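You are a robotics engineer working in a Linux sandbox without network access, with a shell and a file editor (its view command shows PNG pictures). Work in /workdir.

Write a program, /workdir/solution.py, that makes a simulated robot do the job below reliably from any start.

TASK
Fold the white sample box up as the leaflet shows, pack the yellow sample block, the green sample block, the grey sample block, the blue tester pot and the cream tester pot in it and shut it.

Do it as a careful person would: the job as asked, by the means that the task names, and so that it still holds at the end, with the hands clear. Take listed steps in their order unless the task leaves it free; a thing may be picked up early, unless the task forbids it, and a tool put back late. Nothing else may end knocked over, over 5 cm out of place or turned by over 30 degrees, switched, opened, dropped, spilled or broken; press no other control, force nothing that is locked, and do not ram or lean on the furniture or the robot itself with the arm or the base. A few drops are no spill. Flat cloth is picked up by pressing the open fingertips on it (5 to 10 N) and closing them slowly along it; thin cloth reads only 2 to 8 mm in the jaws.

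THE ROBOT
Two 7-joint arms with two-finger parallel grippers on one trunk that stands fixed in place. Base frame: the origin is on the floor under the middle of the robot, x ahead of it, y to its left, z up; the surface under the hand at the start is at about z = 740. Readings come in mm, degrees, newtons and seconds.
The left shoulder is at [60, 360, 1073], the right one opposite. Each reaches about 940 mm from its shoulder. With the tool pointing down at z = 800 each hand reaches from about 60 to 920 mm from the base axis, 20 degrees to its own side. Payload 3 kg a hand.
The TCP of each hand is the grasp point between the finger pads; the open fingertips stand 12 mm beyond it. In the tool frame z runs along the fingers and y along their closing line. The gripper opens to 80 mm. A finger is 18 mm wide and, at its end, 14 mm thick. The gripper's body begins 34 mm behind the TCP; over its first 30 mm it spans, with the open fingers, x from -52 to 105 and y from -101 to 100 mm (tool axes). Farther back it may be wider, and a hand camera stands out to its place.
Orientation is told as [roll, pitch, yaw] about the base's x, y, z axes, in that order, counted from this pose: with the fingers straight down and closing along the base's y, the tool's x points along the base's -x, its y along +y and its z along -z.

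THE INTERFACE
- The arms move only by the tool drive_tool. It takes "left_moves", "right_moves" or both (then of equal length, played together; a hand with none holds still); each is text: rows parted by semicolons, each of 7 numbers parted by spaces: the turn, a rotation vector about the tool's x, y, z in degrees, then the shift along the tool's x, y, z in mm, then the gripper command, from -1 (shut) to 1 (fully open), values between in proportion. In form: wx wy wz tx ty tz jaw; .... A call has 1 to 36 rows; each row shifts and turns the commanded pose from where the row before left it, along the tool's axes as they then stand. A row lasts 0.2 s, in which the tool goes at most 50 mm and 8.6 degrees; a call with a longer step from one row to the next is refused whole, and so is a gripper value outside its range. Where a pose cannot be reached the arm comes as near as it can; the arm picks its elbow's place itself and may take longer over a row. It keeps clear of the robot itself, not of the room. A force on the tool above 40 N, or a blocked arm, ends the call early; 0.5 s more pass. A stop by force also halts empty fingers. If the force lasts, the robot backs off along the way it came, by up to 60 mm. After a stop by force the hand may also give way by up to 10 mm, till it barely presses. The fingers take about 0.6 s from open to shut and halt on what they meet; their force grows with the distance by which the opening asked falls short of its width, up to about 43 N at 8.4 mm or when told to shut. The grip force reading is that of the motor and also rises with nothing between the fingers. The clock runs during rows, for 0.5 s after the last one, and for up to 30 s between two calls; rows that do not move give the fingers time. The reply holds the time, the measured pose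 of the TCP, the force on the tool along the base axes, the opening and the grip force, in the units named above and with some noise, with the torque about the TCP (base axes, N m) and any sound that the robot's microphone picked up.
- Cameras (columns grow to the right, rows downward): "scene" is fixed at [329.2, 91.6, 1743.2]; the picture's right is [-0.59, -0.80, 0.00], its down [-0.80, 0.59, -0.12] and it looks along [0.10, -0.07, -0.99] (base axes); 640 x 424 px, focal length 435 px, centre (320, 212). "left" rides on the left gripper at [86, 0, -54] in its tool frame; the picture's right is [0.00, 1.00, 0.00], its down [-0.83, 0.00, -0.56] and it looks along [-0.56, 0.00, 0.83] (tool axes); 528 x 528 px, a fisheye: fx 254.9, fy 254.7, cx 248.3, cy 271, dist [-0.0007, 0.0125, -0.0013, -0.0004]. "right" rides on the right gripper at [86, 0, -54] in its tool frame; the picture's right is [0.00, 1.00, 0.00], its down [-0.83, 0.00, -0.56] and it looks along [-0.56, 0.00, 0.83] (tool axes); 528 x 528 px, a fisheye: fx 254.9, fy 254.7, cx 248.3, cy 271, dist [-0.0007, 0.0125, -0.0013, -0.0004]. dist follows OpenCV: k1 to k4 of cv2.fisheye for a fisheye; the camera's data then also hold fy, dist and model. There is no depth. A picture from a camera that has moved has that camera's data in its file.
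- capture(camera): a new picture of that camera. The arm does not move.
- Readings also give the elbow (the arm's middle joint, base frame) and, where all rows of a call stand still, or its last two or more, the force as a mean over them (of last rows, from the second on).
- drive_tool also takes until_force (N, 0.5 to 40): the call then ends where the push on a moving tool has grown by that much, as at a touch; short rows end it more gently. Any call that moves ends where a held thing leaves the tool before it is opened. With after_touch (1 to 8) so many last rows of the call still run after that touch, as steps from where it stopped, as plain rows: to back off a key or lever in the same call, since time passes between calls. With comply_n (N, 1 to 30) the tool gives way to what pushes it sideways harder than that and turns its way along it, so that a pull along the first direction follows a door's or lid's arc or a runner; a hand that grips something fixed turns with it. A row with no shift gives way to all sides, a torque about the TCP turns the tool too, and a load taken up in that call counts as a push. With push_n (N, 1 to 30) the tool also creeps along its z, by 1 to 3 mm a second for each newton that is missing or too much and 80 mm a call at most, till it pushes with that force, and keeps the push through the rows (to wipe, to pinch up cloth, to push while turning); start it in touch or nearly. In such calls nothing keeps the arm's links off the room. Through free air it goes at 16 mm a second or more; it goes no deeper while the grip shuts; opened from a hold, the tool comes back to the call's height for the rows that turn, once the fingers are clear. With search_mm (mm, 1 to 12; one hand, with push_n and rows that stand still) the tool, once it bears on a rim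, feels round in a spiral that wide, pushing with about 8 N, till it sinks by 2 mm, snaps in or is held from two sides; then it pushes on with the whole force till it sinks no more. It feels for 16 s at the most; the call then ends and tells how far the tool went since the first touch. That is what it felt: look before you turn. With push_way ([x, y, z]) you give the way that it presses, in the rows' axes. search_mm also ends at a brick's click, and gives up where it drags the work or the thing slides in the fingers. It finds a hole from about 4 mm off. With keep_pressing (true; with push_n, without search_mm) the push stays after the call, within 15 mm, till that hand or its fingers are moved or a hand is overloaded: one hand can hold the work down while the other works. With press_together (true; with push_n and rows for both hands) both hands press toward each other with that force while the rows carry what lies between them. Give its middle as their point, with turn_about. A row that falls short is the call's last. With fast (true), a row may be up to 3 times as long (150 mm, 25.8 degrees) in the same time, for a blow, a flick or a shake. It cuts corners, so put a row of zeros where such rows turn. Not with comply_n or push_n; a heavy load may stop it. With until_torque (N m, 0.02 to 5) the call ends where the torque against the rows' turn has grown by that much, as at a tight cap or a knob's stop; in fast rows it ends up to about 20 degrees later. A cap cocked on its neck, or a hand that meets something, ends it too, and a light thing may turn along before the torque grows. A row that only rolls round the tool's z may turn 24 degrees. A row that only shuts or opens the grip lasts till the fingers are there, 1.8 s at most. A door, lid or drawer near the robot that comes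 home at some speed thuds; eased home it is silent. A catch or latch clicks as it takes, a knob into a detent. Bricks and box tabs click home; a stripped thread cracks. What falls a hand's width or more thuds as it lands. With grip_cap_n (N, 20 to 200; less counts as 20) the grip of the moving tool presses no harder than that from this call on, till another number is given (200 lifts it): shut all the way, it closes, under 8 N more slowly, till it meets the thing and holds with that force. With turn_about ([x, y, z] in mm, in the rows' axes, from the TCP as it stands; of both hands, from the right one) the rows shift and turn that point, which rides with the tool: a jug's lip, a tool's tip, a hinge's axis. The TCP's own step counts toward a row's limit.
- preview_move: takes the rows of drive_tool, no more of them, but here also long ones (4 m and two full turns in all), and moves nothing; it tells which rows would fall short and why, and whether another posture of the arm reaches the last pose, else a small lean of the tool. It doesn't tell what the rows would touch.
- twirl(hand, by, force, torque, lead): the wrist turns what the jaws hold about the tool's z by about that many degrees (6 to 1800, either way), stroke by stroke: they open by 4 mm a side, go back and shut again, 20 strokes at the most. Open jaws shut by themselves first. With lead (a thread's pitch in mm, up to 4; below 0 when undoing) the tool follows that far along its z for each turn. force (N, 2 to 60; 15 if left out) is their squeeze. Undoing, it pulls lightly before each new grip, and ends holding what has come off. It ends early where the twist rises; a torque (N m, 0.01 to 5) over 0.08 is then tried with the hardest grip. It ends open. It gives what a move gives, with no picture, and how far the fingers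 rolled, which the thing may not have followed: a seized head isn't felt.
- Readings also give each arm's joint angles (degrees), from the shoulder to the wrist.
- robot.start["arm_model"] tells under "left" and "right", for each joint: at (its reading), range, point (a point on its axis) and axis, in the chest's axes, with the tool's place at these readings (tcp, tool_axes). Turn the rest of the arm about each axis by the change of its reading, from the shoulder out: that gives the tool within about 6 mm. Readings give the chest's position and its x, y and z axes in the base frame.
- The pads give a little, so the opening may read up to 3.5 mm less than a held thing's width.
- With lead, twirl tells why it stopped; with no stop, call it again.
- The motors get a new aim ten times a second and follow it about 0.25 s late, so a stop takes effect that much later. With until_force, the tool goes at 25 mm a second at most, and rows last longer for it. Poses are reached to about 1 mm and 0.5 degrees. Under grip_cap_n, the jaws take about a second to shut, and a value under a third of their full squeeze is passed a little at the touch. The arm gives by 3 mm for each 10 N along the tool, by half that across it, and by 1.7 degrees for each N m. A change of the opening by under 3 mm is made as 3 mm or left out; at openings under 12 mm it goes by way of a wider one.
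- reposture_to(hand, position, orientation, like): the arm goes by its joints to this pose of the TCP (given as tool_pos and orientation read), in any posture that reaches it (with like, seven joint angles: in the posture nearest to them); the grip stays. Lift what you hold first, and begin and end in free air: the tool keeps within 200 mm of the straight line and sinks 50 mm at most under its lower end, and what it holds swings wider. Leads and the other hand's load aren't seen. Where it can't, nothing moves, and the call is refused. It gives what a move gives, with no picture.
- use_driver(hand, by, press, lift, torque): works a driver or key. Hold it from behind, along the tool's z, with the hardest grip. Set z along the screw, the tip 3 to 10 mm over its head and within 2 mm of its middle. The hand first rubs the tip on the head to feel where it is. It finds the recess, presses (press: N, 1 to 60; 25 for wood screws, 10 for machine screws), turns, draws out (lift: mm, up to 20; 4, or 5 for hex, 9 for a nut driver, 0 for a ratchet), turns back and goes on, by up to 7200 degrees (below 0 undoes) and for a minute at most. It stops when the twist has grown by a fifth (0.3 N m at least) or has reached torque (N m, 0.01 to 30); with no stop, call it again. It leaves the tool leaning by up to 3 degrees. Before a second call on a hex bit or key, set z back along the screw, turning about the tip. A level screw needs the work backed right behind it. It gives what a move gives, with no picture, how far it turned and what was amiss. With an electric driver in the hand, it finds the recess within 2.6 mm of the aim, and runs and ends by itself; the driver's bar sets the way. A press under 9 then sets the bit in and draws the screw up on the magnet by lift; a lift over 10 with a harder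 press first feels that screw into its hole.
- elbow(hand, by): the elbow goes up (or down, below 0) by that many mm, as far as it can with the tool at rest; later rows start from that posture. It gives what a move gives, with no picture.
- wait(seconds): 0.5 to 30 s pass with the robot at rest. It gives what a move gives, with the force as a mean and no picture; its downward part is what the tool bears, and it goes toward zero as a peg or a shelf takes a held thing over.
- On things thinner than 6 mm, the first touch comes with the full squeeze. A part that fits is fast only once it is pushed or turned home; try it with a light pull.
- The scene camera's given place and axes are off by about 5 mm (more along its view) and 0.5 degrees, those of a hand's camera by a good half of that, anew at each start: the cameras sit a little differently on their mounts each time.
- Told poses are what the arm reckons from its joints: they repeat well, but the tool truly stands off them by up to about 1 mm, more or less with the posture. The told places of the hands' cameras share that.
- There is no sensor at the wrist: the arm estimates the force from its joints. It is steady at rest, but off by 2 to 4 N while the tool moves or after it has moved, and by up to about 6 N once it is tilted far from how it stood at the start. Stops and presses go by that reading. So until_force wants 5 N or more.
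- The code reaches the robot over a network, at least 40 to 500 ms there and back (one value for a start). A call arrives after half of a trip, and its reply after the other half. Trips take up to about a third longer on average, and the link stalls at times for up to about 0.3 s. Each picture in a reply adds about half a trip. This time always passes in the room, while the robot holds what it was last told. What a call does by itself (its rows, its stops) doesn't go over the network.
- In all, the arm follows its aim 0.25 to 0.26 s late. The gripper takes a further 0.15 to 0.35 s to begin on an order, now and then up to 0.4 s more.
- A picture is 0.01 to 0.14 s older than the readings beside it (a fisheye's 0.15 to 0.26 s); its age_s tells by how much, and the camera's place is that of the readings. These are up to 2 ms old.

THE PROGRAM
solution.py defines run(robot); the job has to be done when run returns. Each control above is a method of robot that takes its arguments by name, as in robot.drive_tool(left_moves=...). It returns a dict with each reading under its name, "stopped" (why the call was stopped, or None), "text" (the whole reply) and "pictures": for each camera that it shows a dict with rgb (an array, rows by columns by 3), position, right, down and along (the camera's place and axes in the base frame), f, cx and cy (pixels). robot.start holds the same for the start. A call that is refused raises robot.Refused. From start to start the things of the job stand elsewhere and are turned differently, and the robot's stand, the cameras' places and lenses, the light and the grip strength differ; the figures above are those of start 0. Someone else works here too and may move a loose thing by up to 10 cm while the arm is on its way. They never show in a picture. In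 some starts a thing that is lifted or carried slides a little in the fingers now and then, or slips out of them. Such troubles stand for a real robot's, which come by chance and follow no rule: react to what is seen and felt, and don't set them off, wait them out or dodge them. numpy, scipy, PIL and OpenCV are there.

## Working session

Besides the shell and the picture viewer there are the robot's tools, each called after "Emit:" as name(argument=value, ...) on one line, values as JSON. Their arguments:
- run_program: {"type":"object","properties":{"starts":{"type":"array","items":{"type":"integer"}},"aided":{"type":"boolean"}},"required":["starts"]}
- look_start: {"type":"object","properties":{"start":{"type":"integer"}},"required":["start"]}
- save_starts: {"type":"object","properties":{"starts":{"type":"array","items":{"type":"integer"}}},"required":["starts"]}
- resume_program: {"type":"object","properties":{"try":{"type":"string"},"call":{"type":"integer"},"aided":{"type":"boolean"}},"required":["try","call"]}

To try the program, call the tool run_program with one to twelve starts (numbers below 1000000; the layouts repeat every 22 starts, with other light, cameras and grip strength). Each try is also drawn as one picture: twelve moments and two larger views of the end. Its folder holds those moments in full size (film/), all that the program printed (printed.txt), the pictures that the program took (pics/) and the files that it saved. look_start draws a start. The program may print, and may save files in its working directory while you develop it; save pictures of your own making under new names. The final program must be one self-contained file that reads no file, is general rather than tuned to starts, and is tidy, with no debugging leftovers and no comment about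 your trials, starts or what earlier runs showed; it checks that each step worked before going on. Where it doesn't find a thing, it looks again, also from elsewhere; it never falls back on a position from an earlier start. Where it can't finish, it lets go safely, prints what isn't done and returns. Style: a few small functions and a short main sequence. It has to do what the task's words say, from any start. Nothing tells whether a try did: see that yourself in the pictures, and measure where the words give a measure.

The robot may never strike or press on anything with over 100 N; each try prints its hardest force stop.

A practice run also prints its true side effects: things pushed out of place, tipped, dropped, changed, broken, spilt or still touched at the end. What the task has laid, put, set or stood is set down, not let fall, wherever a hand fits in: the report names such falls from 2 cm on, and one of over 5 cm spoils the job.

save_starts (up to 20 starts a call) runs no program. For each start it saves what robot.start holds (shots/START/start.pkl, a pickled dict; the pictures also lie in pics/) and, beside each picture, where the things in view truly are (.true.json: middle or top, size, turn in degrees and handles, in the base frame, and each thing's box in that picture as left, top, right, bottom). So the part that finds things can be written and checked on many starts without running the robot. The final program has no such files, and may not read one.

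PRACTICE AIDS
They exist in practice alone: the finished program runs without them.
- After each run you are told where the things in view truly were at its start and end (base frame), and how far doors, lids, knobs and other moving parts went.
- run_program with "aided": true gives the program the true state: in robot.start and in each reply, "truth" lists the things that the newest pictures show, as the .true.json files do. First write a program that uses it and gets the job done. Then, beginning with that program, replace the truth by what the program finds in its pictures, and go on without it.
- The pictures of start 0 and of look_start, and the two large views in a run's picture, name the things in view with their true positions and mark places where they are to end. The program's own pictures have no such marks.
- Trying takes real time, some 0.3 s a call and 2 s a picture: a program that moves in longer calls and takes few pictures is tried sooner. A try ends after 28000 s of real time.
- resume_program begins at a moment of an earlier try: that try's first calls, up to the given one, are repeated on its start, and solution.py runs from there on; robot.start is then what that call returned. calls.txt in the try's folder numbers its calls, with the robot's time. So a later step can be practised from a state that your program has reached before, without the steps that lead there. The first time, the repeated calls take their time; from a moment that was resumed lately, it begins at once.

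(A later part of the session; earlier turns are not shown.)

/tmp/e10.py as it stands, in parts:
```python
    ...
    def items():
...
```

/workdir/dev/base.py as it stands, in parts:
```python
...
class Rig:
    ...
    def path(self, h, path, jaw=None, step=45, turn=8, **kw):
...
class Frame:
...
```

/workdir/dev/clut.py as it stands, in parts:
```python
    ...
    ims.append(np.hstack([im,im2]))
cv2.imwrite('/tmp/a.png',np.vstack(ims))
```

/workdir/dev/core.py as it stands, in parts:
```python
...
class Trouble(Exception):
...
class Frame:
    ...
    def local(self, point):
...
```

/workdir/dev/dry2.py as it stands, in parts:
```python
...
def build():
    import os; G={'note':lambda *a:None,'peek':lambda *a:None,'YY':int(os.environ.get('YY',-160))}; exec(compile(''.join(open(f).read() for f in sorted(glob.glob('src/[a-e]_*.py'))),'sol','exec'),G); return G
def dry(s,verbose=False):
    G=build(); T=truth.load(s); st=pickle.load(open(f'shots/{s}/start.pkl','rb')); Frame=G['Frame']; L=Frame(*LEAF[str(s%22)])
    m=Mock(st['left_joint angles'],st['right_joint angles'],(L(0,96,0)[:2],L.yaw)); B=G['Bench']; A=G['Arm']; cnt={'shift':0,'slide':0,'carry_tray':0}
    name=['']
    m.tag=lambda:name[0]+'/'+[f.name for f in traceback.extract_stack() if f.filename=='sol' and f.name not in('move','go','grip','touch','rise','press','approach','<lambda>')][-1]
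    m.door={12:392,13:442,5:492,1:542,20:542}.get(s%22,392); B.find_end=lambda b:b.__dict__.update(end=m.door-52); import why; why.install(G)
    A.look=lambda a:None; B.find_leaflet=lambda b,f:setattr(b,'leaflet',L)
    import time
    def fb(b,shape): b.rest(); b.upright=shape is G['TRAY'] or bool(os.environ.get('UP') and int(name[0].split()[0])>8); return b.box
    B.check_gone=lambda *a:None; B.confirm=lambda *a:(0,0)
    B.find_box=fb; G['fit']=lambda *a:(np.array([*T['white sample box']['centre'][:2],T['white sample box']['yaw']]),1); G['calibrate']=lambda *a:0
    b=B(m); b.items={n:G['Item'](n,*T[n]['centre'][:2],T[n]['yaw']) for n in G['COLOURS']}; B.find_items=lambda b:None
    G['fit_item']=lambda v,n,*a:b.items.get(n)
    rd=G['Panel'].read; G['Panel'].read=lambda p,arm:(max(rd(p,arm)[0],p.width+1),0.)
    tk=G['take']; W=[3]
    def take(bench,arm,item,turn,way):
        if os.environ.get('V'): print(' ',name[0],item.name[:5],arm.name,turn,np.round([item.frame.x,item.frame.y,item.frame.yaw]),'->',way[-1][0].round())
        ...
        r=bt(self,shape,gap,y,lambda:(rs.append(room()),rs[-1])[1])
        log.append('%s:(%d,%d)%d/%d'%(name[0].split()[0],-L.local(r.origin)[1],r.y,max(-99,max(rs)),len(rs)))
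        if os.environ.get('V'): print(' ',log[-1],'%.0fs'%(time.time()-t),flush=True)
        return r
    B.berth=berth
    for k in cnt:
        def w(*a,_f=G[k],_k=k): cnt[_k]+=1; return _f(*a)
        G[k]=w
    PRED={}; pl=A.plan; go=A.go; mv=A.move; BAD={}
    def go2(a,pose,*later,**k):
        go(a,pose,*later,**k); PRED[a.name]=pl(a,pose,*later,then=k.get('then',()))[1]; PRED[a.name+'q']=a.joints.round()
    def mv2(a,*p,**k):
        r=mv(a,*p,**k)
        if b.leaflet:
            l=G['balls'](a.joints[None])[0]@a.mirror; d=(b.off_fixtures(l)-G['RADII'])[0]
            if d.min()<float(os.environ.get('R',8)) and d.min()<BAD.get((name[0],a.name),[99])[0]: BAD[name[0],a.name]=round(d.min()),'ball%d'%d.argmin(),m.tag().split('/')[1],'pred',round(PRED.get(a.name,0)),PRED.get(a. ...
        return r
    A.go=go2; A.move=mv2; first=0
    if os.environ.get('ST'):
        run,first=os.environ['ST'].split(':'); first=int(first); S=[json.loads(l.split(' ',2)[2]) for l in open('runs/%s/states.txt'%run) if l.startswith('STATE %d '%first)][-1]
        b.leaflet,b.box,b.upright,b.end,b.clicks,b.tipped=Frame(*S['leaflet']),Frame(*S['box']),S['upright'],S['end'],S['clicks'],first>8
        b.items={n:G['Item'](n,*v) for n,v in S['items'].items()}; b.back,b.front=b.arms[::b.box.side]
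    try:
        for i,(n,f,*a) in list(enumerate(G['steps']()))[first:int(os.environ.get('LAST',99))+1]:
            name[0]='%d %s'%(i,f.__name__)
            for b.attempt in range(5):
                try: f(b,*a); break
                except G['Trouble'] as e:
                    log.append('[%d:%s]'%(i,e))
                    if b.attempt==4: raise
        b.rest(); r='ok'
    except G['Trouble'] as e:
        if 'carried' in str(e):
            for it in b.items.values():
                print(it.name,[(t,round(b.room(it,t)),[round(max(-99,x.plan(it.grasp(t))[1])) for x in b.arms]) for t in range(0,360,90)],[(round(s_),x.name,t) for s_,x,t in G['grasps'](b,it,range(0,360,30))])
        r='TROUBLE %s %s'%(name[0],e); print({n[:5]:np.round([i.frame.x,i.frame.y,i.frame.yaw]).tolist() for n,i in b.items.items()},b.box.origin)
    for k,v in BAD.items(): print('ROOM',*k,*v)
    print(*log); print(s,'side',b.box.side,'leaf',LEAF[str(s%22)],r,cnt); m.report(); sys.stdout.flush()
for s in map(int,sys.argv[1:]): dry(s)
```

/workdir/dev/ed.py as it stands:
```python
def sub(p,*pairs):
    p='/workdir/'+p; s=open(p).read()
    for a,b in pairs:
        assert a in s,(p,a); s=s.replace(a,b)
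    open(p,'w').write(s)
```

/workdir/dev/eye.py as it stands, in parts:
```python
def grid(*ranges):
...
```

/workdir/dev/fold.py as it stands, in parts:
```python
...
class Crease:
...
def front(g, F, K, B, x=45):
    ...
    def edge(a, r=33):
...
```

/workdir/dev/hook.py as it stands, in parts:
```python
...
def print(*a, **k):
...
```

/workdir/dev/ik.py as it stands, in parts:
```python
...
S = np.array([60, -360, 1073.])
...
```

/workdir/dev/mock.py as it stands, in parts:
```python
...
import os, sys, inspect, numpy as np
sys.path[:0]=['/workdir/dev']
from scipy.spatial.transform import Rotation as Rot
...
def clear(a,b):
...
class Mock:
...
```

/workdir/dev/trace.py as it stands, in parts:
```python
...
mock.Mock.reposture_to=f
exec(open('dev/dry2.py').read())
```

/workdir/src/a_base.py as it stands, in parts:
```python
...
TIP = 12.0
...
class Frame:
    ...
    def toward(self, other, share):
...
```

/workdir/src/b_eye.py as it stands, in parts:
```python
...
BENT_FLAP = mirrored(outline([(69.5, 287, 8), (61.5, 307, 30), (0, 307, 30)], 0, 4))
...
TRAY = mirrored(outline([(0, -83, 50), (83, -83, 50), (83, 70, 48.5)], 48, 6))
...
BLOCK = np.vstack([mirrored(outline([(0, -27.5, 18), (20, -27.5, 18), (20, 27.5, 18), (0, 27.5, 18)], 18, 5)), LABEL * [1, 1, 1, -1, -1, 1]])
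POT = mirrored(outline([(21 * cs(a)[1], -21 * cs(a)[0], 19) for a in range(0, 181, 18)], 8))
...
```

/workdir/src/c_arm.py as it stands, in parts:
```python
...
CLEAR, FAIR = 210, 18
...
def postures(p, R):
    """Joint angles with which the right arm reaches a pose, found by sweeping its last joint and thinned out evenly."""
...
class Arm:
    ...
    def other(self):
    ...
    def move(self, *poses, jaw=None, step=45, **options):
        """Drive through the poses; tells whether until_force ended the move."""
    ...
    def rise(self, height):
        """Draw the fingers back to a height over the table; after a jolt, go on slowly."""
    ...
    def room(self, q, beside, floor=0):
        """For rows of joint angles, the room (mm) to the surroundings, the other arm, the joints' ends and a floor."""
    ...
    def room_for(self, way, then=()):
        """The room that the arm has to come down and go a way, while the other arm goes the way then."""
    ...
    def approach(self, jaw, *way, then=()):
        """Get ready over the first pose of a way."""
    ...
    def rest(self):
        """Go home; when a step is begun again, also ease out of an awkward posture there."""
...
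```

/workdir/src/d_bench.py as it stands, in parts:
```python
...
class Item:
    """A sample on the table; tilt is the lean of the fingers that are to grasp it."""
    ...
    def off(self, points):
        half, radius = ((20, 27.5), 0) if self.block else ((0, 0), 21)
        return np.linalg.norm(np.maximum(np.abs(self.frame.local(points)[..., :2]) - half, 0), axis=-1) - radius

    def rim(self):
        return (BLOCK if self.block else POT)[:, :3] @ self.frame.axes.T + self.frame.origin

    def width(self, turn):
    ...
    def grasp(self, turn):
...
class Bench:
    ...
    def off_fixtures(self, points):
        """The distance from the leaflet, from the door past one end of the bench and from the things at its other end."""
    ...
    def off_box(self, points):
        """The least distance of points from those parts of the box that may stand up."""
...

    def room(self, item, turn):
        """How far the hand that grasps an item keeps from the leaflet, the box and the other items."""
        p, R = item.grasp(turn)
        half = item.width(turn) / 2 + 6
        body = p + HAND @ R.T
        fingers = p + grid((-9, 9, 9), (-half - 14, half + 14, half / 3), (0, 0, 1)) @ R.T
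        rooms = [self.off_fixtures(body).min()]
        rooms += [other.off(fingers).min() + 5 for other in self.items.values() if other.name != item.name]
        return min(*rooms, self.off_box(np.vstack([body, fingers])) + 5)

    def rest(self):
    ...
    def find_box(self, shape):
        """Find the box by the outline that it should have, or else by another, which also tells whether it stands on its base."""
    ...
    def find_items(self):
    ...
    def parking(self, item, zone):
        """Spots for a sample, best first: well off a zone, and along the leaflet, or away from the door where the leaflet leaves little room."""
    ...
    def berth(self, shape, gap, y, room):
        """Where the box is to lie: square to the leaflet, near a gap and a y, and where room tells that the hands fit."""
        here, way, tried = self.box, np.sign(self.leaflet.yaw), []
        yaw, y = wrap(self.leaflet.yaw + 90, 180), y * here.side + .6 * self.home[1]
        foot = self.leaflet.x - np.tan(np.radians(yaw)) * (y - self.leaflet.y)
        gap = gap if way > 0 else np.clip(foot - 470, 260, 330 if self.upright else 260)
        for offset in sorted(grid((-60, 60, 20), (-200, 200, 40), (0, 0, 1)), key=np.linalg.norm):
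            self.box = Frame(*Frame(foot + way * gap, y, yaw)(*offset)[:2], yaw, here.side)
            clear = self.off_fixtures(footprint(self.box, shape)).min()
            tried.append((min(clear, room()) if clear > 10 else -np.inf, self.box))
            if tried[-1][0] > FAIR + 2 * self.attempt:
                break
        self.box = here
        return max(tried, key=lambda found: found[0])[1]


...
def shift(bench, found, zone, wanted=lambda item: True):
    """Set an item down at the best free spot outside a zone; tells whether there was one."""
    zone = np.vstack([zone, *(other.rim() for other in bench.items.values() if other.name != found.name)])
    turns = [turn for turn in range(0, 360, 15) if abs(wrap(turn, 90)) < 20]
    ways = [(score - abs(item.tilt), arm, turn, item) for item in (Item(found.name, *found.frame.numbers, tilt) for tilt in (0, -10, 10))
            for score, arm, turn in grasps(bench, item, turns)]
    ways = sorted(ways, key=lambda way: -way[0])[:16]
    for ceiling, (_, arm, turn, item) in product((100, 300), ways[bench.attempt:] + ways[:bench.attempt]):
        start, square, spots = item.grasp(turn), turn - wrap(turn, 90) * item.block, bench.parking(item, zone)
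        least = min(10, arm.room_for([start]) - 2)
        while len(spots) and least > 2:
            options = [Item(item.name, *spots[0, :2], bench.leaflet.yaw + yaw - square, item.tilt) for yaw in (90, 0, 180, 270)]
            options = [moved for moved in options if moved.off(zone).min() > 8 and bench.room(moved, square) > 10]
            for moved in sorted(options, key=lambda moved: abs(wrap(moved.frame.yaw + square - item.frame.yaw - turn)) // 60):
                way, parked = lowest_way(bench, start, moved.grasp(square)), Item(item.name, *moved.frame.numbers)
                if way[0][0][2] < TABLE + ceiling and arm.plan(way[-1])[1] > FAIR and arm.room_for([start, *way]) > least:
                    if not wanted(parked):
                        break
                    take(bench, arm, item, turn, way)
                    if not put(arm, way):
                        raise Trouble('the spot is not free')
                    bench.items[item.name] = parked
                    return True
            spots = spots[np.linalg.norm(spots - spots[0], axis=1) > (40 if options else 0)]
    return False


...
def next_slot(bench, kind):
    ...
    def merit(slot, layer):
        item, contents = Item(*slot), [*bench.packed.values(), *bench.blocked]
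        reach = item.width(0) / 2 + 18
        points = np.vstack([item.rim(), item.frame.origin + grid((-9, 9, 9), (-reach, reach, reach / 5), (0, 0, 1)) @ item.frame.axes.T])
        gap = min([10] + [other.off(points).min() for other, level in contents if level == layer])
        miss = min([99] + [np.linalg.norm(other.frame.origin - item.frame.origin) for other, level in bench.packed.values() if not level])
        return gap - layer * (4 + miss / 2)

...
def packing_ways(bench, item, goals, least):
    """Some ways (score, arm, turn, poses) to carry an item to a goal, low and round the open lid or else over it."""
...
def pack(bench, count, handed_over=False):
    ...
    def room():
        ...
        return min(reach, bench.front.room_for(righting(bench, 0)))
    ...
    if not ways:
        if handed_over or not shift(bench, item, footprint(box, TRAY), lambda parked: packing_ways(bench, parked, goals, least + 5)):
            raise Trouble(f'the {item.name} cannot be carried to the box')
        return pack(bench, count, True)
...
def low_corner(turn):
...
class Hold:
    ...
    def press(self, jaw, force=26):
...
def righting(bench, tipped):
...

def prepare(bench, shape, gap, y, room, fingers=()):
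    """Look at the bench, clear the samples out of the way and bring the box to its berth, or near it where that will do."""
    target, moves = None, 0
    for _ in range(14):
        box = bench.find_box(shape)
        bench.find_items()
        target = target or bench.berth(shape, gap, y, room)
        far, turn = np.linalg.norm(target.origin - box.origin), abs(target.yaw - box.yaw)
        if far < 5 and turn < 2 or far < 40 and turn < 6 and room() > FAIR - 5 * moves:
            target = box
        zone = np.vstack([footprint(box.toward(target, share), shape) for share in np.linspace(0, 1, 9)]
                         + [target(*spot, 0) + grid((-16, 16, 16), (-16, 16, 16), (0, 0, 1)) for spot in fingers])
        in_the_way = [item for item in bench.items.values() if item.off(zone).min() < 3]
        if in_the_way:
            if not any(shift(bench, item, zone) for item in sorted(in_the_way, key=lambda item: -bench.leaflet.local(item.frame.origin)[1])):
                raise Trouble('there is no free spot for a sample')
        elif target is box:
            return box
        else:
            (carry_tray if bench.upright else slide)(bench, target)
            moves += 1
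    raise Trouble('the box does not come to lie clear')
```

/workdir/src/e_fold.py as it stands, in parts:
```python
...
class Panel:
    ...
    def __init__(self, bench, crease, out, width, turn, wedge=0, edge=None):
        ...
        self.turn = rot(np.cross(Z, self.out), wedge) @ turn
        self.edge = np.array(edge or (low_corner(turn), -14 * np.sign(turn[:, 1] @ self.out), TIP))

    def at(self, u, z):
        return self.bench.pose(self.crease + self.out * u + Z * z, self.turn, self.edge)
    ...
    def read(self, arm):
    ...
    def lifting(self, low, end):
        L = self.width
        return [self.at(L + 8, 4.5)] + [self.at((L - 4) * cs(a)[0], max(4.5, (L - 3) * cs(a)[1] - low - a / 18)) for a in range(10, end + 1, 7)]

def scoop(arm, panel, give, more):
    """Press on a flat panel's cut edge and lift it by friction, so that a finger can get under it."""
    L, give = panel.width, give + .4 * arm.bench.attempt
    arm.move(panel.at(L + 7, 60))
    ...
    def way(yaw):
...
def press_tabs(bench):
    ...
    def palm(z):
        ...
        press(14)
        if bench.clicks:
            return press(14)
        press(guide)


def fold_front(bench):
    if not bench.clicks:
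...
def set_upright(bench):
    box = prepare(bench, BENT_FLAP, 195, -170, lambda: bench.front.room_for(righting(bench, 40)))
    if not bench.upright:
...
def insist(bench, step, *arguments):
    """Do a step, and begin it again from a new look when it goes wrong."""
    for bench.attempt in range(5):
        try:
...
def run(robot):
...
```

```bash
cd /workdir; cat > dev/st.py <<'EOF'
"""offline bench from a run's state"""
import sys,json,glob; sys.path[:0]=['/workdir','/workdir/dev']
import numpy as np
from mock import Mock
np.set_printoptions(suppress=True,linewidth=200)
def build():
    G={}; exec(compile(''.join(open(f).read() for f in sorted(glob.glob('/workdir/src/[a-e]_*.py'))),'sol','exec'),G); return G
def load(run,step,box=None,items=None):
    G=build(); F=G['Frame']; S=[json.loads(l.split(' ',2)[2]) for l in open('/workdir/runs/%s/states.txt'%run) if l.startswith('STATE %d '%step)][-1]
    L=F(*S['leaflet']); m=Mock([0,13,6,92,-2,74,7],[-56,46,88,89,-46,89,32],(L(0,96,0)[:2],L.yaw)); b=G['Bench'](m); m.tag=lambda:''
    b.leaflet,b.box,b.upright,b.end,b.clicks,b.tipped=L,F(*S['box']),S['upright'],S['end'],S['clicks'],step>8
    if box: b.box=F(*box,b.box.side)
    b.items={n:G['Item'](n,*(items[k] if items else S['items'][n])) for k,n in enumerate(G['COLOURS'])}; b.back,b.front=b.arms[::b.box.side]; b.rest()
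    return G,b
def draw(G,b,zone=None,extra=(),name='/tmp/a.png'):
    import cv2
    im=np.full((620,1100,3),255,np.uint8); P=lambda p:(int(550-p[1]*.9),int(900*.9-p[0]*.9+60))
    g=G['grid']((250,950,10),(-610,610,10),(745,745,1))
    for p in g[b.off_fixtures(g)<0]: cv2.circle(im,P(p),3,(150,150,150),-1)
    for p in (zone if zone is not None else ()): cv2.circle(im,P(p),1,(0,160,255),-1)
    for p in extra: cv2.circle(im,P(p),2,(0,200,0),-1)
    for n,i in b.items.items():
        for p in i.rim(): cv2.circle(im,P(p),1,(200,0,0),-1)
        cv2.putText(im,n[:4],P(i.frame.origin),0,.4,(0,0,0))
    for y in range(-600,601,200): cv2.putText(im,str(y),P((930,y+15)),0,.4,(0,0,0))
    for x in range(300,901,100): cv2.putText(im,str(x),P((x,600)),0,.4,(0,0,0))
    cv2.imwrite(name,im)
EOF
cat > /tmp/t4.py <<'EOF'
import sys; sys.path.insert(0,'/workdir/dev')
from st import *
def case(run,step,box,items,fn,arg):
    G,b=load(run,step,box,items); B=G['Bench']; B.find_box=lambda b,s:b.box; B.find_items=lambda b:None
    sh=G['shift']; bt=B.berth
    def berth(*a): r=bt(*a); print('berth',r.numbers.round()); return r
    B.berth=berth
    def shift(b,it,zone,*a):
        sp=b.parking(it,np.vstack([zone,*(o.rim() for o in b.items.values() if o is not it)])); draw(G,b,zone,sp,'/tmp/%s.png'%run[-4:])
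        print(it.name,len(sp),[(t,round(b.room(it,t)),[round(max(-99,x.room_for([it.grasp(t)]))) for x in b.arms]) for t in range(0,360,90)]); return False
    G['shift']=shift
    try: G[fn](b,arg)
    except G['Trouble'] as e: print(e)
case('095_start1024',2,(736.4,-74.5,7.2),[(556,-433,-172),(643,-434,8),(535,254,-172),(604,-347,0),(733,-468,0)],'fold_side',1)
case('095_start1039',11,(811,-281,7.7),[(679,101,-172),(585,152,-172),(596,85,-82),(510,347,0),(709,-372,0)],'fold_wing',1)
import cv2
cv2.imwrite('/tmp/a.png',np.vstack([cv2.imread('/tmp/%d.png'%s) for s in (1024,1039)]))
EOF
python3 /tmp/t4.py
```

```text
berth [ 619. -119.    8.]Traceback (most recent call last):
  File "/tmp/t4.py", line 14, in <module>
    case('095_start1024',2,(736.4,-74.5,7.2),[(556,-433,-172),(643,-434,8),(535,254,-172),(604,-347,0),(733,-468,0)],'fold_side',1)
    ~~~~^^^^^^^^^^^^^^^^^^^^^^^^^^^^^^^^^^^^^^^^^^^^^^^^^^^^^^^^^^^^^^^^^^^^^^^^^^^^^^^^^^^^^^^^^^^^^^^^^^^^^^^^^^^^^^^^^^^^^^^^^^^
  File "/tmp/t4.py", line 12, in case
    try: G[fn](b,arg)
         ~~~~~^^^^^^^
  File "sol", line 1046, in fold_side
  File "sol", line 931, in prepare
  File "sol", line 886, in slide
  File "sol", line 856, in press
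  File "sol", line 611, in confirm
  File "sol", line 302, in look
KeyError: 'left'
```

View /tmp/a.png

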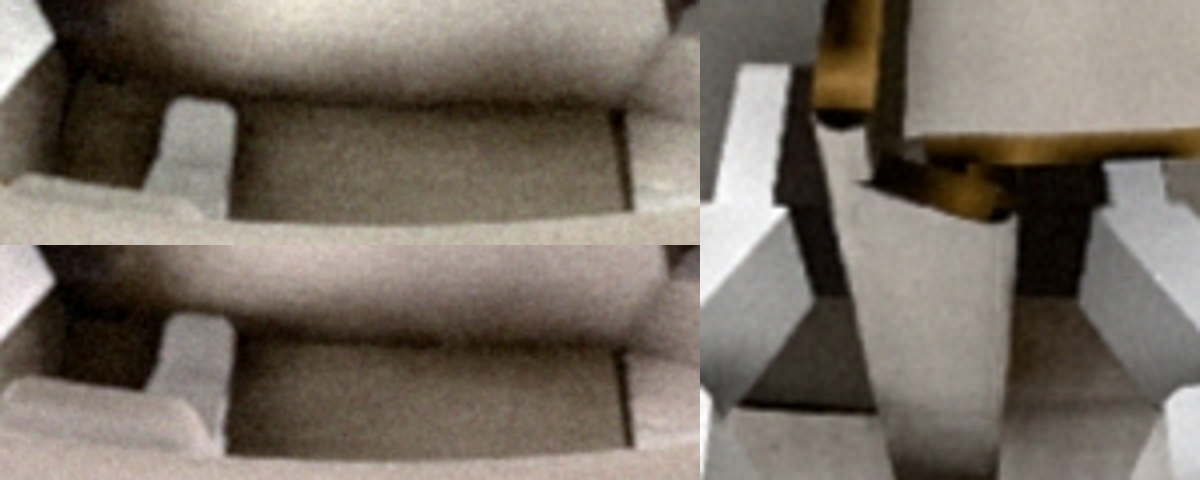

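```bash
cd /workdir; python3 - <<'EOF'
s=open('/tmp/t4.py').read()
s=s.replace("def case(run,step,box,items,fn,arg):","def case(run,step,box,items,fn,arg,att):").replace("    G['shift']=shift\n","    G['shift']=shift; b.attempt=att\n    def sl(*a): raise G['Trouble']('slide')\n    G['slide']=sl\n")
s=s.replace("'fold_side',1)","'fold_side',1,3)").replace("'fold_wing',1)","'fold_wing',1,0)")
s=s.replace("np.vstack([cv2.imread('/tmp/%d.png'%s) for s in (1024,1039)])","cv2.resize(np.vstack([cv2.imread('/tmp/%d.png'%s) for s in (1024,1039)]),None,fx=.8,fy=.8,interpolation=cv2.INTER_AREA)")
open('/tmp/t4.py','w').write(s)
EOF
python3 /tmp/t4.py
```

```text
berth [614. -79.   8.]
grey sample block 185 [(0, 87, [-29, 11]), (90, 41, [34, -37]), (180, 39, [39, 9]), (270, 41, [39, 9])]
there is no free spot for a sample
berth [ 694. -204.    8.]
grey sample block 366 [(0, 16, [20, -1]), (90, 7, [18, 18]), (180, 20, [20, 20]), (270, 5, [27, 23])]
cream tester pot 370 [(0, -14, [-99, -2]), (90, -14, [-99, 26]), (180, -7, [-99, -2]), (270, -14, [-99, 26])]
yellow sample block 383 [(0, 19, [41, -30]), (90, 22, [39, -21]), (180, 19, [39, -30]), (270, 21, [30, -21])]
there is no free spot for a sample
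```

View /tmp/a.png

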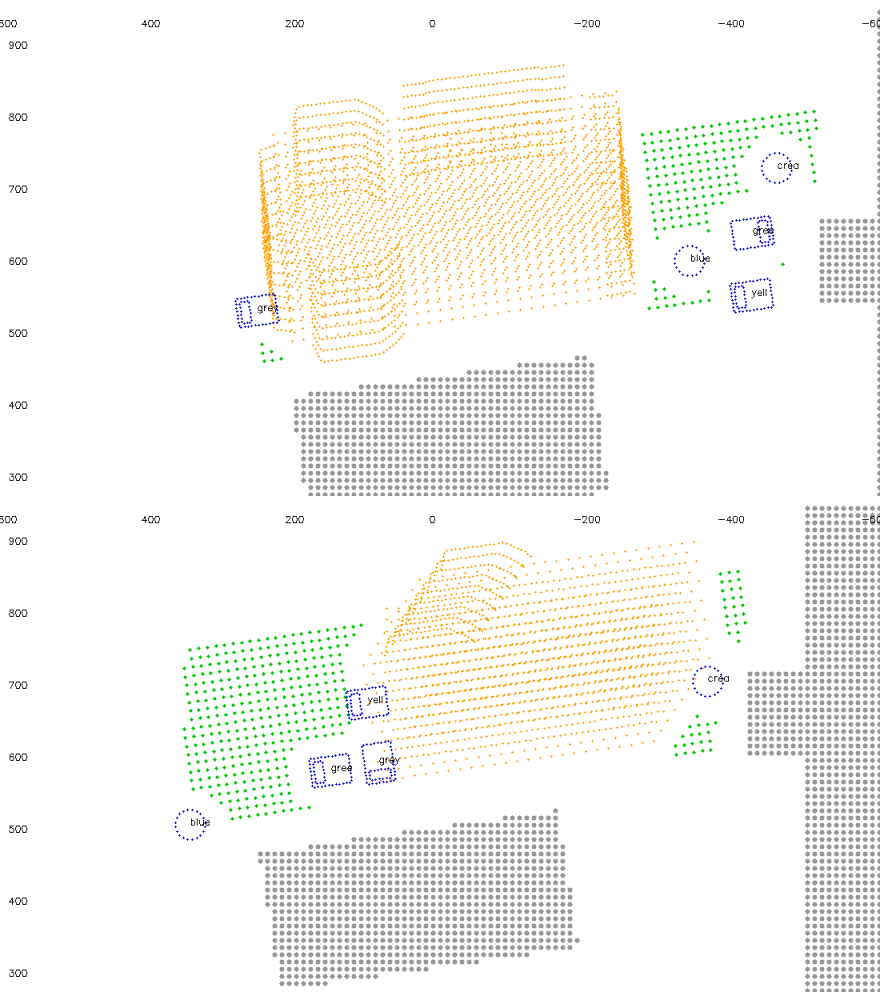

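```bash
cd /workdir; for s in 1035 1018 1016 1039; do echo $s; grep "press" runs/095_start$s/replies.txt | grep -v "fold_\|slide\|raise\|shut" | awk '/press_tabs|press:11/' | sed -E 's/B\(.*//' | cut -c1-90 | tail -7; grep -h ">>\|!!" runs/095_start$s/log.txt | cut -c1-150; done; for s in 1039 1014; do echo $s; grep "scoop:9[79]" runs/095_start$s/replies.txt | grep -v ":97[01]" | python3 -c "
import sys,re
o=[]
for l in sys.stdin:
    m=min(re.findall(r'[FB]\(([^)]*)\) w0.0 f\[([^]]*)\]',l),key=len,default=None)
    if m: o.append(m)
    if ':991' in l: print(l.split()[0],*['(%s|%s)'%x for x in o[:-1]]); o=[]
"; done
```

```text
1035
514 press_tabs:1127 F(50.0 -77.5 14.4) w9.2 f[0 1 -1] 
515 press_tabs:1129 F(50.0 -77.7 14.5) w14.3 f[1 0 0] 
516 press_tabs:1129 F(50.9 -76.9 4.4) w14.3 f[-4 0 12] 
517 press_tabs:1129 F(50.1 -77.6 7.4) w14.3 f[1 3 -2] 
518 press_tabs:1131 F(50.1 -77.7 7.5) w14.3 f[1 3 -2] 
519 press_tabs:1131 F(51.0 -77.0 4.5) w14.3 f[-4 1 13] 
520 press_tabs:1131 F(49.8 -78.0 7.2) w14.3 f[0 0 -1] 
    >> call 516 ['heard: click, click']
1018
406 press_tabs:1132 F(49.5 -78.0 6.5) w9.4 f[0 1 -2] 
407 press_tabs:1129 F(49.5 -78.0 6.5) w14.3 f[1 1 -2] 
408 press_tabs:1129 F(50.0 -76.4 4.4) w14.3 f[-3 0 16] 
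409 press_tabs:1129 F(50.0 -78.2 6.4) w14.3 f[1 0 -1] 
410 press_tabs:1131 F(50.1 -78.4 6.6) w14.3 f[0 0 -1] 
411 press_tabs:1131 F(50.5 -76.9 4.2) w14.3 f[-4 -3 13] 
412 press_tabs:1131 F(50.4 -78.6 6.1) w14.3 f[-1 0 -2] 
    !! call 390 ['roll_front:1110', 'g:1350'] stopped in row 1 (left hand): the held thing left the tool; the comman [] [-26, 60, 54, 104, -62, 52, -1
    >> call 405 ['heard: click, click']
    !! call 538 ['scoop:975', 'g:1350'] stopped in row 4 (right hand): the force on the tool passed its limit  [] [-19, 69, 58, 97, -70, 58, -15] [-29
1016
309 press_tabs:1127 F(50.4 -78.8 13.8) w9.3 f[-1 -1 1] 
310 press_tabs:1129 F(49.7 -79.2 14.3) w14.2 f[-1 -1 0] 
311 press_tabs:1129 F(49.9 -77.7 3.9) w14.2 f[-4 -4 18] 
312 press_tabs:1129 F(50.0 -78.8 5.4) w14.2 f[-2 -1 -2] 
313 press_tabs:1131 F(50.1 -78.7 5.7) w14.2 f[-2 -1 -2] 
314 press_tabs:1131 F(50.0 -77.3 3.8) w14.2 f[-5 -3 18] 
315 press_tabs:1131 F(50.1 -79.0 5.6) w14.2 f[-2 -1 -1] 
    >> call 311 ['heard: click, click']
    !! call 747 ['rise:349', 'g:1350'] stopped in row 1 (right hand): the force on the tool passed its limit  [] [-18, 48, 64, 126, -58, 29, -9] [-49,
1039
603 press_tabs:1127 F(50.3 -77.9 14.6) w9.1 f[-1 -4 1] 
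604 press_tabs:1129 F(50.4 -77.7 14.7) w14.1 f[-1 -3 0] 
605 press_tabs:1129 F(51.6 -77.7 5.0) w14.1 f[-5 -1 15] 
606 press_tabs:1129 F(50.4 -78.4 5.8) w14.1 f[0 -1 0] 
607 press_tabs:1131 F(50.4 -78.5 6.7) w14.1 f[0 0 0] 
608 press_tabs:1131 F(52.0 -77.5 4.9) w14.1 f[-5 -1 13] 
609 press_tabs:1131 F(50.2 -78.4 7.1) w14.1 f[0 0 1] 
    !! call 318 ['grip:327', 'g:1350'] stopped in row 1 (right hand): the force on the tool passed its limit  [] [2, 55, 24, 86, -10, 36, -58] [-16, 6
    >> call 605 ['heard: click, click']
1039
159 (-149.6 -19.1 3.6|-4 -1 6) (-139.2 -19.5 3.7|-5 -2 4) (-137.9 -19.6 3.6|-16 -5 9) (-137.3 -19.5 3.6|-18 -6 10) (-137.0 -19.6 3.6|-17 -6 9) (-123.4 -19.7 33.6|-6 -2 0)
309 (150.9 18.0 3.0|-1 0 2) (141.3 18.7 3.0|7 -1 -1) (140.2 20.0 3.2|11 0 -1) (140.0 20.4 3.3|11 1 -2) (125.7 19.0 35.2|0 1 -2)
585 (42.6 -203.5 2.1|-2 -1 4) (42.4 -195.8 2.4|-1 -6 2) (42.4 -195.6 2.5|-1 -9 2) (42.7 -175.0 52.5|0 -7 3)
716 (-8.8 340.0 2.0|0 2 2) (-8.5 335.3 2.0|0 12 2) (-8.5 335.3 2.0|-4 13 3) (-8.3 323.8 28.5|-1 10 2)
778 (-137.4 246.2 3.0|-1 2 3) (-128.9 246.6 3.1|-6 4 4) (-128.5 246.7 3.1|-8 5 5) (-115.2 246.4 28.9|0 1 -1)
875 (-138.2 246.2 3.1|-1 3 5) (-128.2 245.7 3.1|-5 2 4) (-128.1 245.7 3.2|-9 2 5) (-115.5 245.8 28.1|1 0 0)
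929 (-136.0 246.7 3.0|1 0 1) (-128.4 246.3 2.9|-10 3 4) (-127.4 246.2 3.0|-13 4 5) (-126.8 246.3 3.0|-14 5 5) (-126.8 246.3 3.0|-14 5 5) (-114.5 247.1 26.3|-6 1 -3)
1014
125 (-150.0 -19.3 3.1|1 -2 8) (-142.8 -19.7 3.2|-10 -3 5) (-142.6 -19.8 3.3|-12 -5 5) (-126.8 -19.4 35.4|-1 -1 -1)
179 (-149.6 -20.0 3.2|1 -2 10) (-141.6 -20.7 3.2|-8 -3 8) (-140.8 -20.5 3.3|-12 -4 8) (-140.6 -20.5 3.3|-12 -5 8) (-126.7 -20.2 32.7|-4 -1 -3)
278 (149.5 -20.2 3.1|1 -1 7) (140.4 -20.9 3.0|7 0 2) (138.9 -22.1 3.4|13 -2 2) (137.9 -22.9 3.1|15 -3 2) (137.8 -23.0 3.1|14 -3 2) (124.7 -22.7 34.4|7 -2 -1)
457 (40.4 -204.4 1.9|-3 -2 7) (40.9 -197.1 1.5|-2 -12 6) (40.9 -196.9 1.5|-1 -13 6) (41.5 -175.4 51.4|0 -8 2)
589 (-8.2 341.9 1.8|-1 1 6) (-8.0 334.6 2.1|-1 11 5) (-8.0 334.4 2.1|0 14 5) (-7.7 322.8 29.1|0 7 0)
633 (-136.4 245.7 2.9|1 0 9) (-129.6 246.0 3.4|-8 1 5) (-129.4 246.1 3.4|-12 3 5) (-115.7 245.9 29.2|0 1 1)
680 (135.4 246.7 3.0|2 -1 4) (128.0 247.4 3.1|12 -1 1) (126.9 248.4 3.2|14 1 1) (125.9 249.4 3.3|16 1 2) (125.6 249.6 3.1|17 1 2) (114.0 249.9 29.6|9 5 2)
```

```bash
cd /workdir; grep -h "overbend" runs/09[12]*/replies.txt runs/08*/replies.txt runs/079*/replies.txt | grep -B1 "its limit" | grep -v "^--" | sed -E 's/the force on the tool passed its limit//; s/the commanded.*//' | cut -c1-170 | head -12; grep -h "overbend" runs/09[12]*/replies.txt | wc -l; grep -h "!!" runs/09[125]*/log.txt | grep "limit" | awk '{print $4}' | sort | uniq -c
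```

```text
532 overbend:993 F(0.1 147.5 3.0) w80.0 f[-3 -8 28] B(-0.3 337.1 2.2) w0.0 f[3 -1 1] 
533 overbend:994 F(0.1 147.4 3.3) w80.0 f[-1 0 2] B(-1.1 330.0 1.8) w3.9 f[2 -1 1] stopped in row 3 (right hand):  at 40 N (the readings are from after the stop); 
634 overbend:995 F(10.5 146.2 2.9) w70.0 f[4 -3 28] B(-105.2 247.1 54.3) w0.0 f[2 0 0] 
718 overbend:992 F(-10.2 147.6 3.2) w70.4 f[0 -1 2] B(137.3 248.4 3.2) w0.0 f[2 0 1] stopped in row 1 (left hand):  at 40 N (the readings are from after the stop); 
510 overbend:992 F(0.5 146.1 3.1) w80.2 f[-2 -4 27] B(-0.4 339.1 1.6) w0.0 f[-3 0 1] 
511 overbend:993 F(0.4 146.0 3.4) w80.2 f[3 1 2] B(-0.2 333.4 1.6) w9.1 f[2 2 1] stopped in row 3 (right hand):  at 40 N (the readings are from after the stop); 
215
      1 ['grip:327',
      1 ['overbend:992',
      1 ['overbend:993',
      1 ['overbend:994',
      2 ['press:1117',
      1 ['press_tabs:1120',
      1 ['rise:349',
      1 ['scoop:975',
      1 ['scoop:984',
      1 ['shut:1211',
```

```bash
cd /workdir; python3 - <<'EOF'
import glob,re,numpy as np
D=[]
for f in sorted(glob.glob('runs/09[125]*/replies.txt')):
    L=open(f).read().split('\n'); new='095' in f
    def z(l): 
        m=re.findall(r'[FB]\(([^)]*)\) w0.0',l); return list(map(float,m[0].split())) if m else None
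    sc=[i for i,l in enumerate(L) if ' scoop:' in l]
    n0=min(int(L[i].split()[1].split(':')[1]) for i in sc)
    for i,l in enumerate(L):
        if ' overbend:' in l and 'settle' in L[i-1] and 'scoop' in L[i-2] and z(l):
            k=[j for j in sc if j<i and L[j].split()[1]=='scoop:%d'%(n0+2)][-1]
            p=z(l); flap=p[1]>300; 
            if z(L[k]): D.append((flap,p[2]-(4.5 if new else 3)-(1.25 if flap else 2.33),z(L[k])[2]-5-(1.25 if flap else 2.33),z(L[k+1])[2]-(1.25 if flap else 2.33)))
D=np.array(D)
for fl in (0,1):
    d=D[D[:,0]==fl][:,1:]; print(fl,len(d),d.mean(0).round(1),d.std(0).round(1),d.min(0).round(1),d.max(0).round(1),np.corrcoef(d.T)[0].round(2))
EOF
```

```text
0 85 [-0.1  0.7  0.9] [0.6 0.6 0.3] [-2.1 -0.6  0.4] [1.6 1.9 1.9] [ 1.    0.51 -0.12]
1 22 [-2.1  0.6  1. ] [0.5 0.6 0.2] [-2.8 -0.5  0.6] [-1.3  1.7  1.5] [1.   0.45 0.13]
```

```bash
cd /workdir
cat > /tmp/e2.py <<'EOF'
import sys; sys.path.insert(0,'/workdir/dev')
from ed import sub
sub('src/d_bench.py',
("""        half, radius = ((20, 27.5), 0) if self.block else ((0, 0), 21)
        return np.linalg.norm(np.maximum(np.abs(self.frame.local(points)[..., :2]) - half, 0), axis=-1) - radius
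""","""        \"\"\"The least distance of points from the sample's outline, below zero inside it.\"\"\"
        half, radius = ((20, 27.5), 0) if self.block else ((0, 0), 21)
        beyond = np.abs(self.frame.local(points)[:, :2]) - half
        return (np.linalg.norm(np.maximum(beyond, 0), axis=1) + np.minimum(beyond.max(1), 0)).min() - radius
"""),
("""        rooms = [self.off_fixtures(body).min()]
        rooms += [other.off(fingers).min() + 5 for other in self.items.values() if other.name != item.name]
        return min(*rooms, self.off_box(np.vstack([body, fingers])) + 5)
""","""        return min(self.off_fixtures(body).min(), self.off_box(np.vstack([body, fingers])) + 5,
                   *(other.off(fingers) + 3 for other in self.others(item)))
"""),
("""    def room(self, item, turn):""","""    def others(self, item):
        return [other for other in self.items.values() if other.name != item.name]

    def room(self, item, turn):"""),
("half + 14, half / 3), (0, 0, 1))","half + 14, (half + 14) / 8), (0, 0, 1))"),
("other.off(points).min() for other, level","other.off(points) for other, level"),
("FAIR + 2 * self.attempt","FAIR + 3 * max(0, self.attempt - 1)"),
("""    \"\"\"Set an item down at the best free spot outside a zone; tells whether there was one.\"\"\"
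    zone = np.vstack([zone, *(other.rim() for other in bench.items.values() if other.name != found.name)])
""","""    \"\"\"Set an item down at the best spot outside a zone and a finger's room away from the others; tells whether there was one.\"\"\"
    zone = np.vstack([zone, *(other.rim(16 - 3 * bench.attempt) for other in bench.others(found))])
"""),
("""    def rim(self):
        return (BLOCK if self.block else POT)[:, :3] @ self.frame.axes.T + self.frame.origin
""","""    def rim(self, margin=0):
        shape = BLOCK if self.block else POT
        return np.column_stack([shape[:, :2] + margin * shape[:, 3:5], shape[:, 2]]) @ self.frame.axes.T + self.frame.origin
"""),
("moved.off(zone).min() > 8","moved.off(zone) > 8"),
("""    return False


def footprint(box, shape):
    \"\"\"Points all over the table area that the box covers.\"\"\"
    middle = grid((-81, 81, 27), (min(-83, *shape[:, 1]), 296, 16), (0, 0, 1))
""","""    return False


def shift_any(bench, items, zone):
    \"\"\"Shift one of the items, or else one that lies so close to them that it hinders the fingers.\"\"\"
    close = [other for item in items for other in bench.others(item) if other not in items and item.off(other.rim()) < 18]
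    return any(shift(bench, item, zone) for item in items + close)


def footprint(box, shape, front=-83):
    \"\"\"Points all over the table area that the box covers.\"\"\"
    middle = grid((-81, 81, 27), (min(front, *shape[:, 1]), 296, 16), (0, 0, 1))
"""),
("""        if handed_over or not shift(bench, item, footprint(box, TRAY), lambda parked: packing_ways(bench, parked, goals, least + 5)):
            raise""","""        zone = footprint(box, TRAY)
        if handed_over or not (shift(bench, item, zone, lambda parked: packing_ways(bench, parked, goals, least + 5))
                               or shift_any(bench, [item], zone)):
            raise"""))
s=open('/workdir/src/d_bench.py').read()
s=s[:s.index('def prepare(')]+'''def prepare(bench, shape, gap, y, room, fingers=()):
    """Look at the bench, clear the samples out of the way and bring the box to its berth, or near it where that will do."""
    def swept(target, front=-83):
        return np.vstack([footprint(box.toward(target, share), shape, front) for share in np.linspace(0, 1, 9)]
                         + [target(*spot, 0) + grid((-16, 16, 16), (-16, 16, 16), (0, 0, 1)) for spot in fingers])

    def in_the_way(target):
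        """A tipped tray passes over the samples, and one that cannot be shifted may be grazed."""
        zone = swept(target, 35 if bench.tipped and not bench.upright else -83)
        return {name for name, item in bench.items.items() if item.off(zone) < (-3 if name in stuck else 3)}

    target, moves, stuck = None, 0, set()
    for _ in range(16):
        box = bench.find_box(shape)
        bench.find_items()
        target = target or bench.berth(shape, gap, y, lambda: -np.inf if stuck & in_the_way(bench.box) else room())
        far, turn = np.linalg.norm(target.origin - box.origin), abs(target.yaw - box.yaw)
        if far < 5 and turn < 2 or far < 40 and turn < 6 and room() > FAIR - 5 * moves:
            target = box
        names = in_the_way(target)
        if names & stuck:
            raise Trouble('there is no free spot for a sample')
        if names:
            items = sorted(map(bench.items.get, names), key=lambda item: -bench.leaflet.local(item.frame.origin)[1])
            if not shift_any(bench, items, swept(target)):
                target, stuck = None, stuck | names
        elif target is box:
            return box
        else:
            (carry_tray if bench.upright else slide)(bench, target)
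            moves += 1
    raise Trouble('the box does not come to lie clear')


'''
open('/workdir/src/d_bench.py','w').write(s)
sub('src/e_fold.py',
("""turn[:, 1] @ self.out), TIP))
""","""turn[:, 1] @ self.out), TIP))
        self.floor = 3 + abs((self.edge[0] - low_corner(turn)) * turn[2, 0])
"""),
("self.at(L + 8, 4.5)","self.at(L + 8, self.floor)"),("max(4.5, ","max(self.floor, "),
("""        if bench.clicks:
            return press(14)
        press(guide)
""","""        if bench.clicks:
            with suppress(Trouble):
                arm.move(palm(2), *[palm(2)] * 6, push_n=25)
            return
        press(guide)
"""),
("prepare(bench, BENT_FLAP, 195, -170, lambda: bench.front.room_for(righting(bench, 40)))","prepare(bench, BENT_FLAP, 195, -170, lambda: bench.front.room_for(righting(bench, 40)), grid((-66, 66, 33), (-68, 32, 25)))"),
("for bench.attempt in range(5):","for bench.attempt in (0, 1, 2, 3, 4, 1, 2, 3, 4):"),
("give + .4 * arm.bench.attempt","give + .5 * arm.bench.attempt"))
EOF
python3 /tmp/e2.py; grep -n "BLOCK =" -A1 src/b_eye.py | cut -c1-100; grep -n "\.off(" src/*.py dev/hook.py | cut -c1-150
```

```text
29:BLOCK = np.vstack([mirrored(outline([(0, -27.5, 18), (20, -27.5, 18), (20, 27.5, 18), (0, 27.5, 1
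30-POT = mirrored(outline([(21 * cs(a)[1], -21 * cs(a)[0], 19) for a in range(0, 181, 18)], 8))
src/d_bench.py:77:                   *(other.off(fingers) + 3 for other in self.others(item)))
src/d_bench.py:299:            options = [moved for moved in options if moved.off(zone) > 8 and bench.room(moved, square) > 10]
src/d_bench.py:316:    close = [other for item in items for other in bench.others(item) if other not in items and item.off(other.rim()) < 18]
src/d_bench.py:336:        gap = min([10] + [other.off(points) for other, level in contents if level == layer])
src/d_bench.py:485:        return {name for name, item in bench.items.items() if item.off(zone) < (-3 if name in stuck else 3)}
```

```bash
cd /workdir; python3 - <<'EOF'
import sys; sys.path.insert(0,'/workdir/dev')
from ed import sub
sub('src/e_fold.py',("""                arm.move(palm(2), *[palm(2)] * 6, push_n=25)
            return
""","""                arm.move(*[palm(2)] * 7, push_n=25)
            return arm.rise(22)
"""))
sub('dev/dry2.py',("    PRED={};","""    if SEED:
        rng=np.random.default_rng(SEED); N=rng.normal; Tr=G['Trouble']; sl=G['slide']; tk2=G['take']; pt2=G['put']; pr=G['prepare']; held=[0]
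        b.items={n:G['Item'](n,*(i.frame.numbers+N(0,2,3))) for n,i in b.items.items()}; L=Frame(*(L.numbers+N(0,1,3)*[2,3,.3])); m.door+=N(0,3)
        def slide(bench,t): sl(bench,t); x=bench.box; bench.box=Frame(x.x+N(0,5),x.y+N(0,5),x.yaw+N(0,1),x.side)
        def displace(it,c,r):
            for _ in range(200):
                new=G['Item'](it.name,*(c[:2]+rng.uniform(-r,r,2)*.7),it.frame.yaw+N(0,25))
                if new.off(np.vstack([G['footprint'](b.box,b.shape)]+[o.rim() for o in b.others(it)]))>4 and b.off_fixtures(new.rim()).min()>8 and new.frame.y*np.sign(L.yaw)<b.end-30: b.items[it.name]=new; return
        def take2(bench,arm,item,turn,way):
            u=rng.random()
            if u<.12:
                arm.approach(80,item.grasp(turn),*way); displace(item,item.frame.origin,100) if u<.06 else displace(item,way[rng.integers(2)][0],30); raise Tr('noise')
            tk2(bench,arm,item,turn,way)
        def prepare(bench,shape,*a):
            b.shape=shape; r=pr(bench,shape,*a)
            if rng.random()<.12 and name[0].split()[1]!='pack': raise Tr('noise')
            return r
        G.update(slide=slide,take=take2,prepare=prepare)
    PRED={};"""),
("def dry(s,verbose=False):\n","def dry(s,verbose=False):\n    SEED,s=s//22,s%22\n"),
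("for b.attempt in range(5):\n                try: f(b,*a); break","for tries,b.attempt in enumerate((0,1,2,3,4,1,2,3,4)):\n                try: f(b,*a); break"),
("if b.attempt==4: raise","if tries==8: raise"),
("log.append('[%d:%s]'%(i,e))","log.append('[%d:%s]'%(i,str(e)[-22:]))"),
("print(*log); print(s,","print(*[l for l in log if l[0]=='[' or os.environ.get('LOG')]); print('RESULT',s+22*SEED,s,"),
("G={'note'","G={'print':lambda *a:None,'note'"),
("    import time\n    def fb","    import time,functools\n    PS=G['postures']; C={}\n    def postures(p,R):\n        k=np.r_[p,R.ravel()*100].round(2).tobytes()\n        if k not in C:\n            if len(C)>20000: C.clear()\n            C[k]=PS(p,R)\n        return C[k]\n    G['postures']=postures\n    def fb"))
EOF
cat > dn <<'EOF'
#!/bin/bash
# noisy mock: ./dn FIRSTSEED LASTSEED layouts...
a=$1; b=$2; shift 2
for k in $(seq $a $b); do for l in "$@"; do echo $((k*22+l)); done; done | OMP_NUM_THREADS=1 xargs -P2 -I{} sh -c 'timeout 1500 python3 dev/dry2.py {} > /tmp/dry{}.txt 2>&1'
EOF
cat > ds <<'EOF'
#!/bin/bash
a=$1; b=$2; shift 2
for l in "$@"; do for k in $(seq $a $b); do f=/tmp/dry$((k*22+l)).txt; grep -B1 "^RESULT" $f | tac | sed -E "s/side.*\] (ok|TROUBLE)/\1/; s/\[[0-9]+:noise\] ?//g; s/'//g; s/RESULT //; s/carry_tray/c/" | tr '\n' ' ' | cut -c1-${W:-260}; echo; grep -q "^RESULT" $f || tail -3 $f; done; done | grep -v '^$'
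EOF
chmod +x dn ds; timeout 570 ./dn 1 1 12 5 20 1 13; ./ds 1 1 12 5 20 1 13
```

```text
34 12 ok {shift: 10, slide: 8, c: 3}  
27 5 ok {shift: 16, slide: 12, c: 4} [1: right arm has no room] [1: right arm has no room] [17: be carried to the box] 
42 20 ok {shift: 9, slide: 6, c: 3}  
23 1 ok {shift: 7, slide: 7, c: 3} [1: right arm has no room]  
35 13 ok {shift: 8, slide: 7, c: 3}  
```

```bash
cd /workdir; pgrep -fa dry2 | head; nohup ./dn 2 5 12 5 20 1 13 > /dev/null 2>&1 &
sleep 1; grep -c . /workdir/src/*.py
```

```text
/workdir/src/a_base.py:62
/workdir/src/b_eye.py:100
/workdir/src/c_arm.py:198
/workdir/src/d_bench.py:420
/workdir/src/e_fold.py:277
```

```bash
sleep 575; cd /workdir; ./ds 2 3 12 5 20 1 13 2>&1 | grep "^[0-9]"
```

```text
56 12 ok {shift: 11, slide: 9, c: 3}  
78 12 ok {shift: 10, slide: 8, c: 3}  
49 5 ok {shift: 11, slide: 11, c: 3}  
71 5 TROUBLE 2 fold_side the right arm has no room {shift: 22, slide: 5, c: 0} [2: right arm has no room] [2: right arm has no room] [2: right arm has no room] [2: right arm has no room] [2: right arm has no room] [2: right arm has no room] [2: right arm has n
64 20 TROUBLE 12 set_upright there is no free spot for a sample {shift: 15, slide: 7, c: 0} [12:free spot for a sample] [12:free spot for a sample] [12:free spot for a sample] [12:free spot for a sample] [12:free spot for a sample] [12:free spot for a sample] 
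86 20 ok {shift: 8, slide: 7, c: 3}  
45 1 ok {shift: 9, slide: 7, c: 3} [1: right arm has no room]  
67 1 ok {shift: 10, slide: 8, c: 3} [1: right arm has no room]  
57 13 ok {shift: 8, slide: 7, c: 3}  
79 13 ok {shift: 7, slide: 7, c: 3}  
```

```bash
sleep 575
```

```text
(no output)
```

```bash
sleep 500; cd /workdir; pgrep -fc dry2.py; ./ds 2 5 12 5 20 1 13 2>&1 | grep "^[0-9]"
```

```text
0
56 12 ok {shift: 11, slide: 9, c: 3}  
78 12 ok {shift: 10, slide: 8, c: 3}  
100 12 TROUBLE 18 shut noise {shift: 12, slide: 8, c: 3} [18:e left arm has no room] [18:e left arm has no room] [18:e left arm has no room] [18:e left arm has no room] [18:e left arm has no room] [18:e left arm has no room] [18:e left arm has no room]  
122 12 ok {shift: 10, slide: 7, c: 3} [18:e left arm has no room] 
49 5 ok {shift: 11, slide: 11, c: 3}  
71 5 TROUBLE 2 fold_side the right arm has no room {shift: 22, slide: 5, c: 0} [2: right arm has no room] [2: right arm has no room] [2: right arm has no room] [2: right arm has no room] [2: right arm has no room] [2: right arm has no room] [2: right arm has n
93 5 ok {shift: 17, slide: 15, c: 4} [15: be carried to the box] [15: be carried to the box] 
115 5 ok {shift: 10, slide: 13, c: 3}  
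64 20 TROUBLE 12 set_upright there is no free spot for a sample {shift: 15, slide: 7, c: 0} [12:free spot for a sample] [12:free spot for a sample] [12:free spot for a sample] [12:free spot for a sample] [12:free spot for a sample] [12:free spot for a sample] 
86 20 ok {shift: 8, slide: 7, c: 3}  
108 20 ok {shift: 10, slide: 7, c: 3}  
130 20 ok {shift: 9, slide: 6, c: 3}  
45 1 ok {shift: 9, slide: 7, c: 3} [1: right arm has no room]  
67 1 ok {shift: 10, slide: 8, c: 3} [1: right arm has no room]  
89 1 ok {shift: 11, slide: 8, c: 3}  
111 1 ok {shift: 10, slide: 8, c: 3}  
57 13 ok {shift: 8, slide: 7, c: 3}  
79 13 ok {shift: 7, slide: 7, c: 3}  
101 13 ok {shift: 10, slide: 8, c: 3}  
123 13 ok {shift: 6, slide: 9, c: 3}  
```

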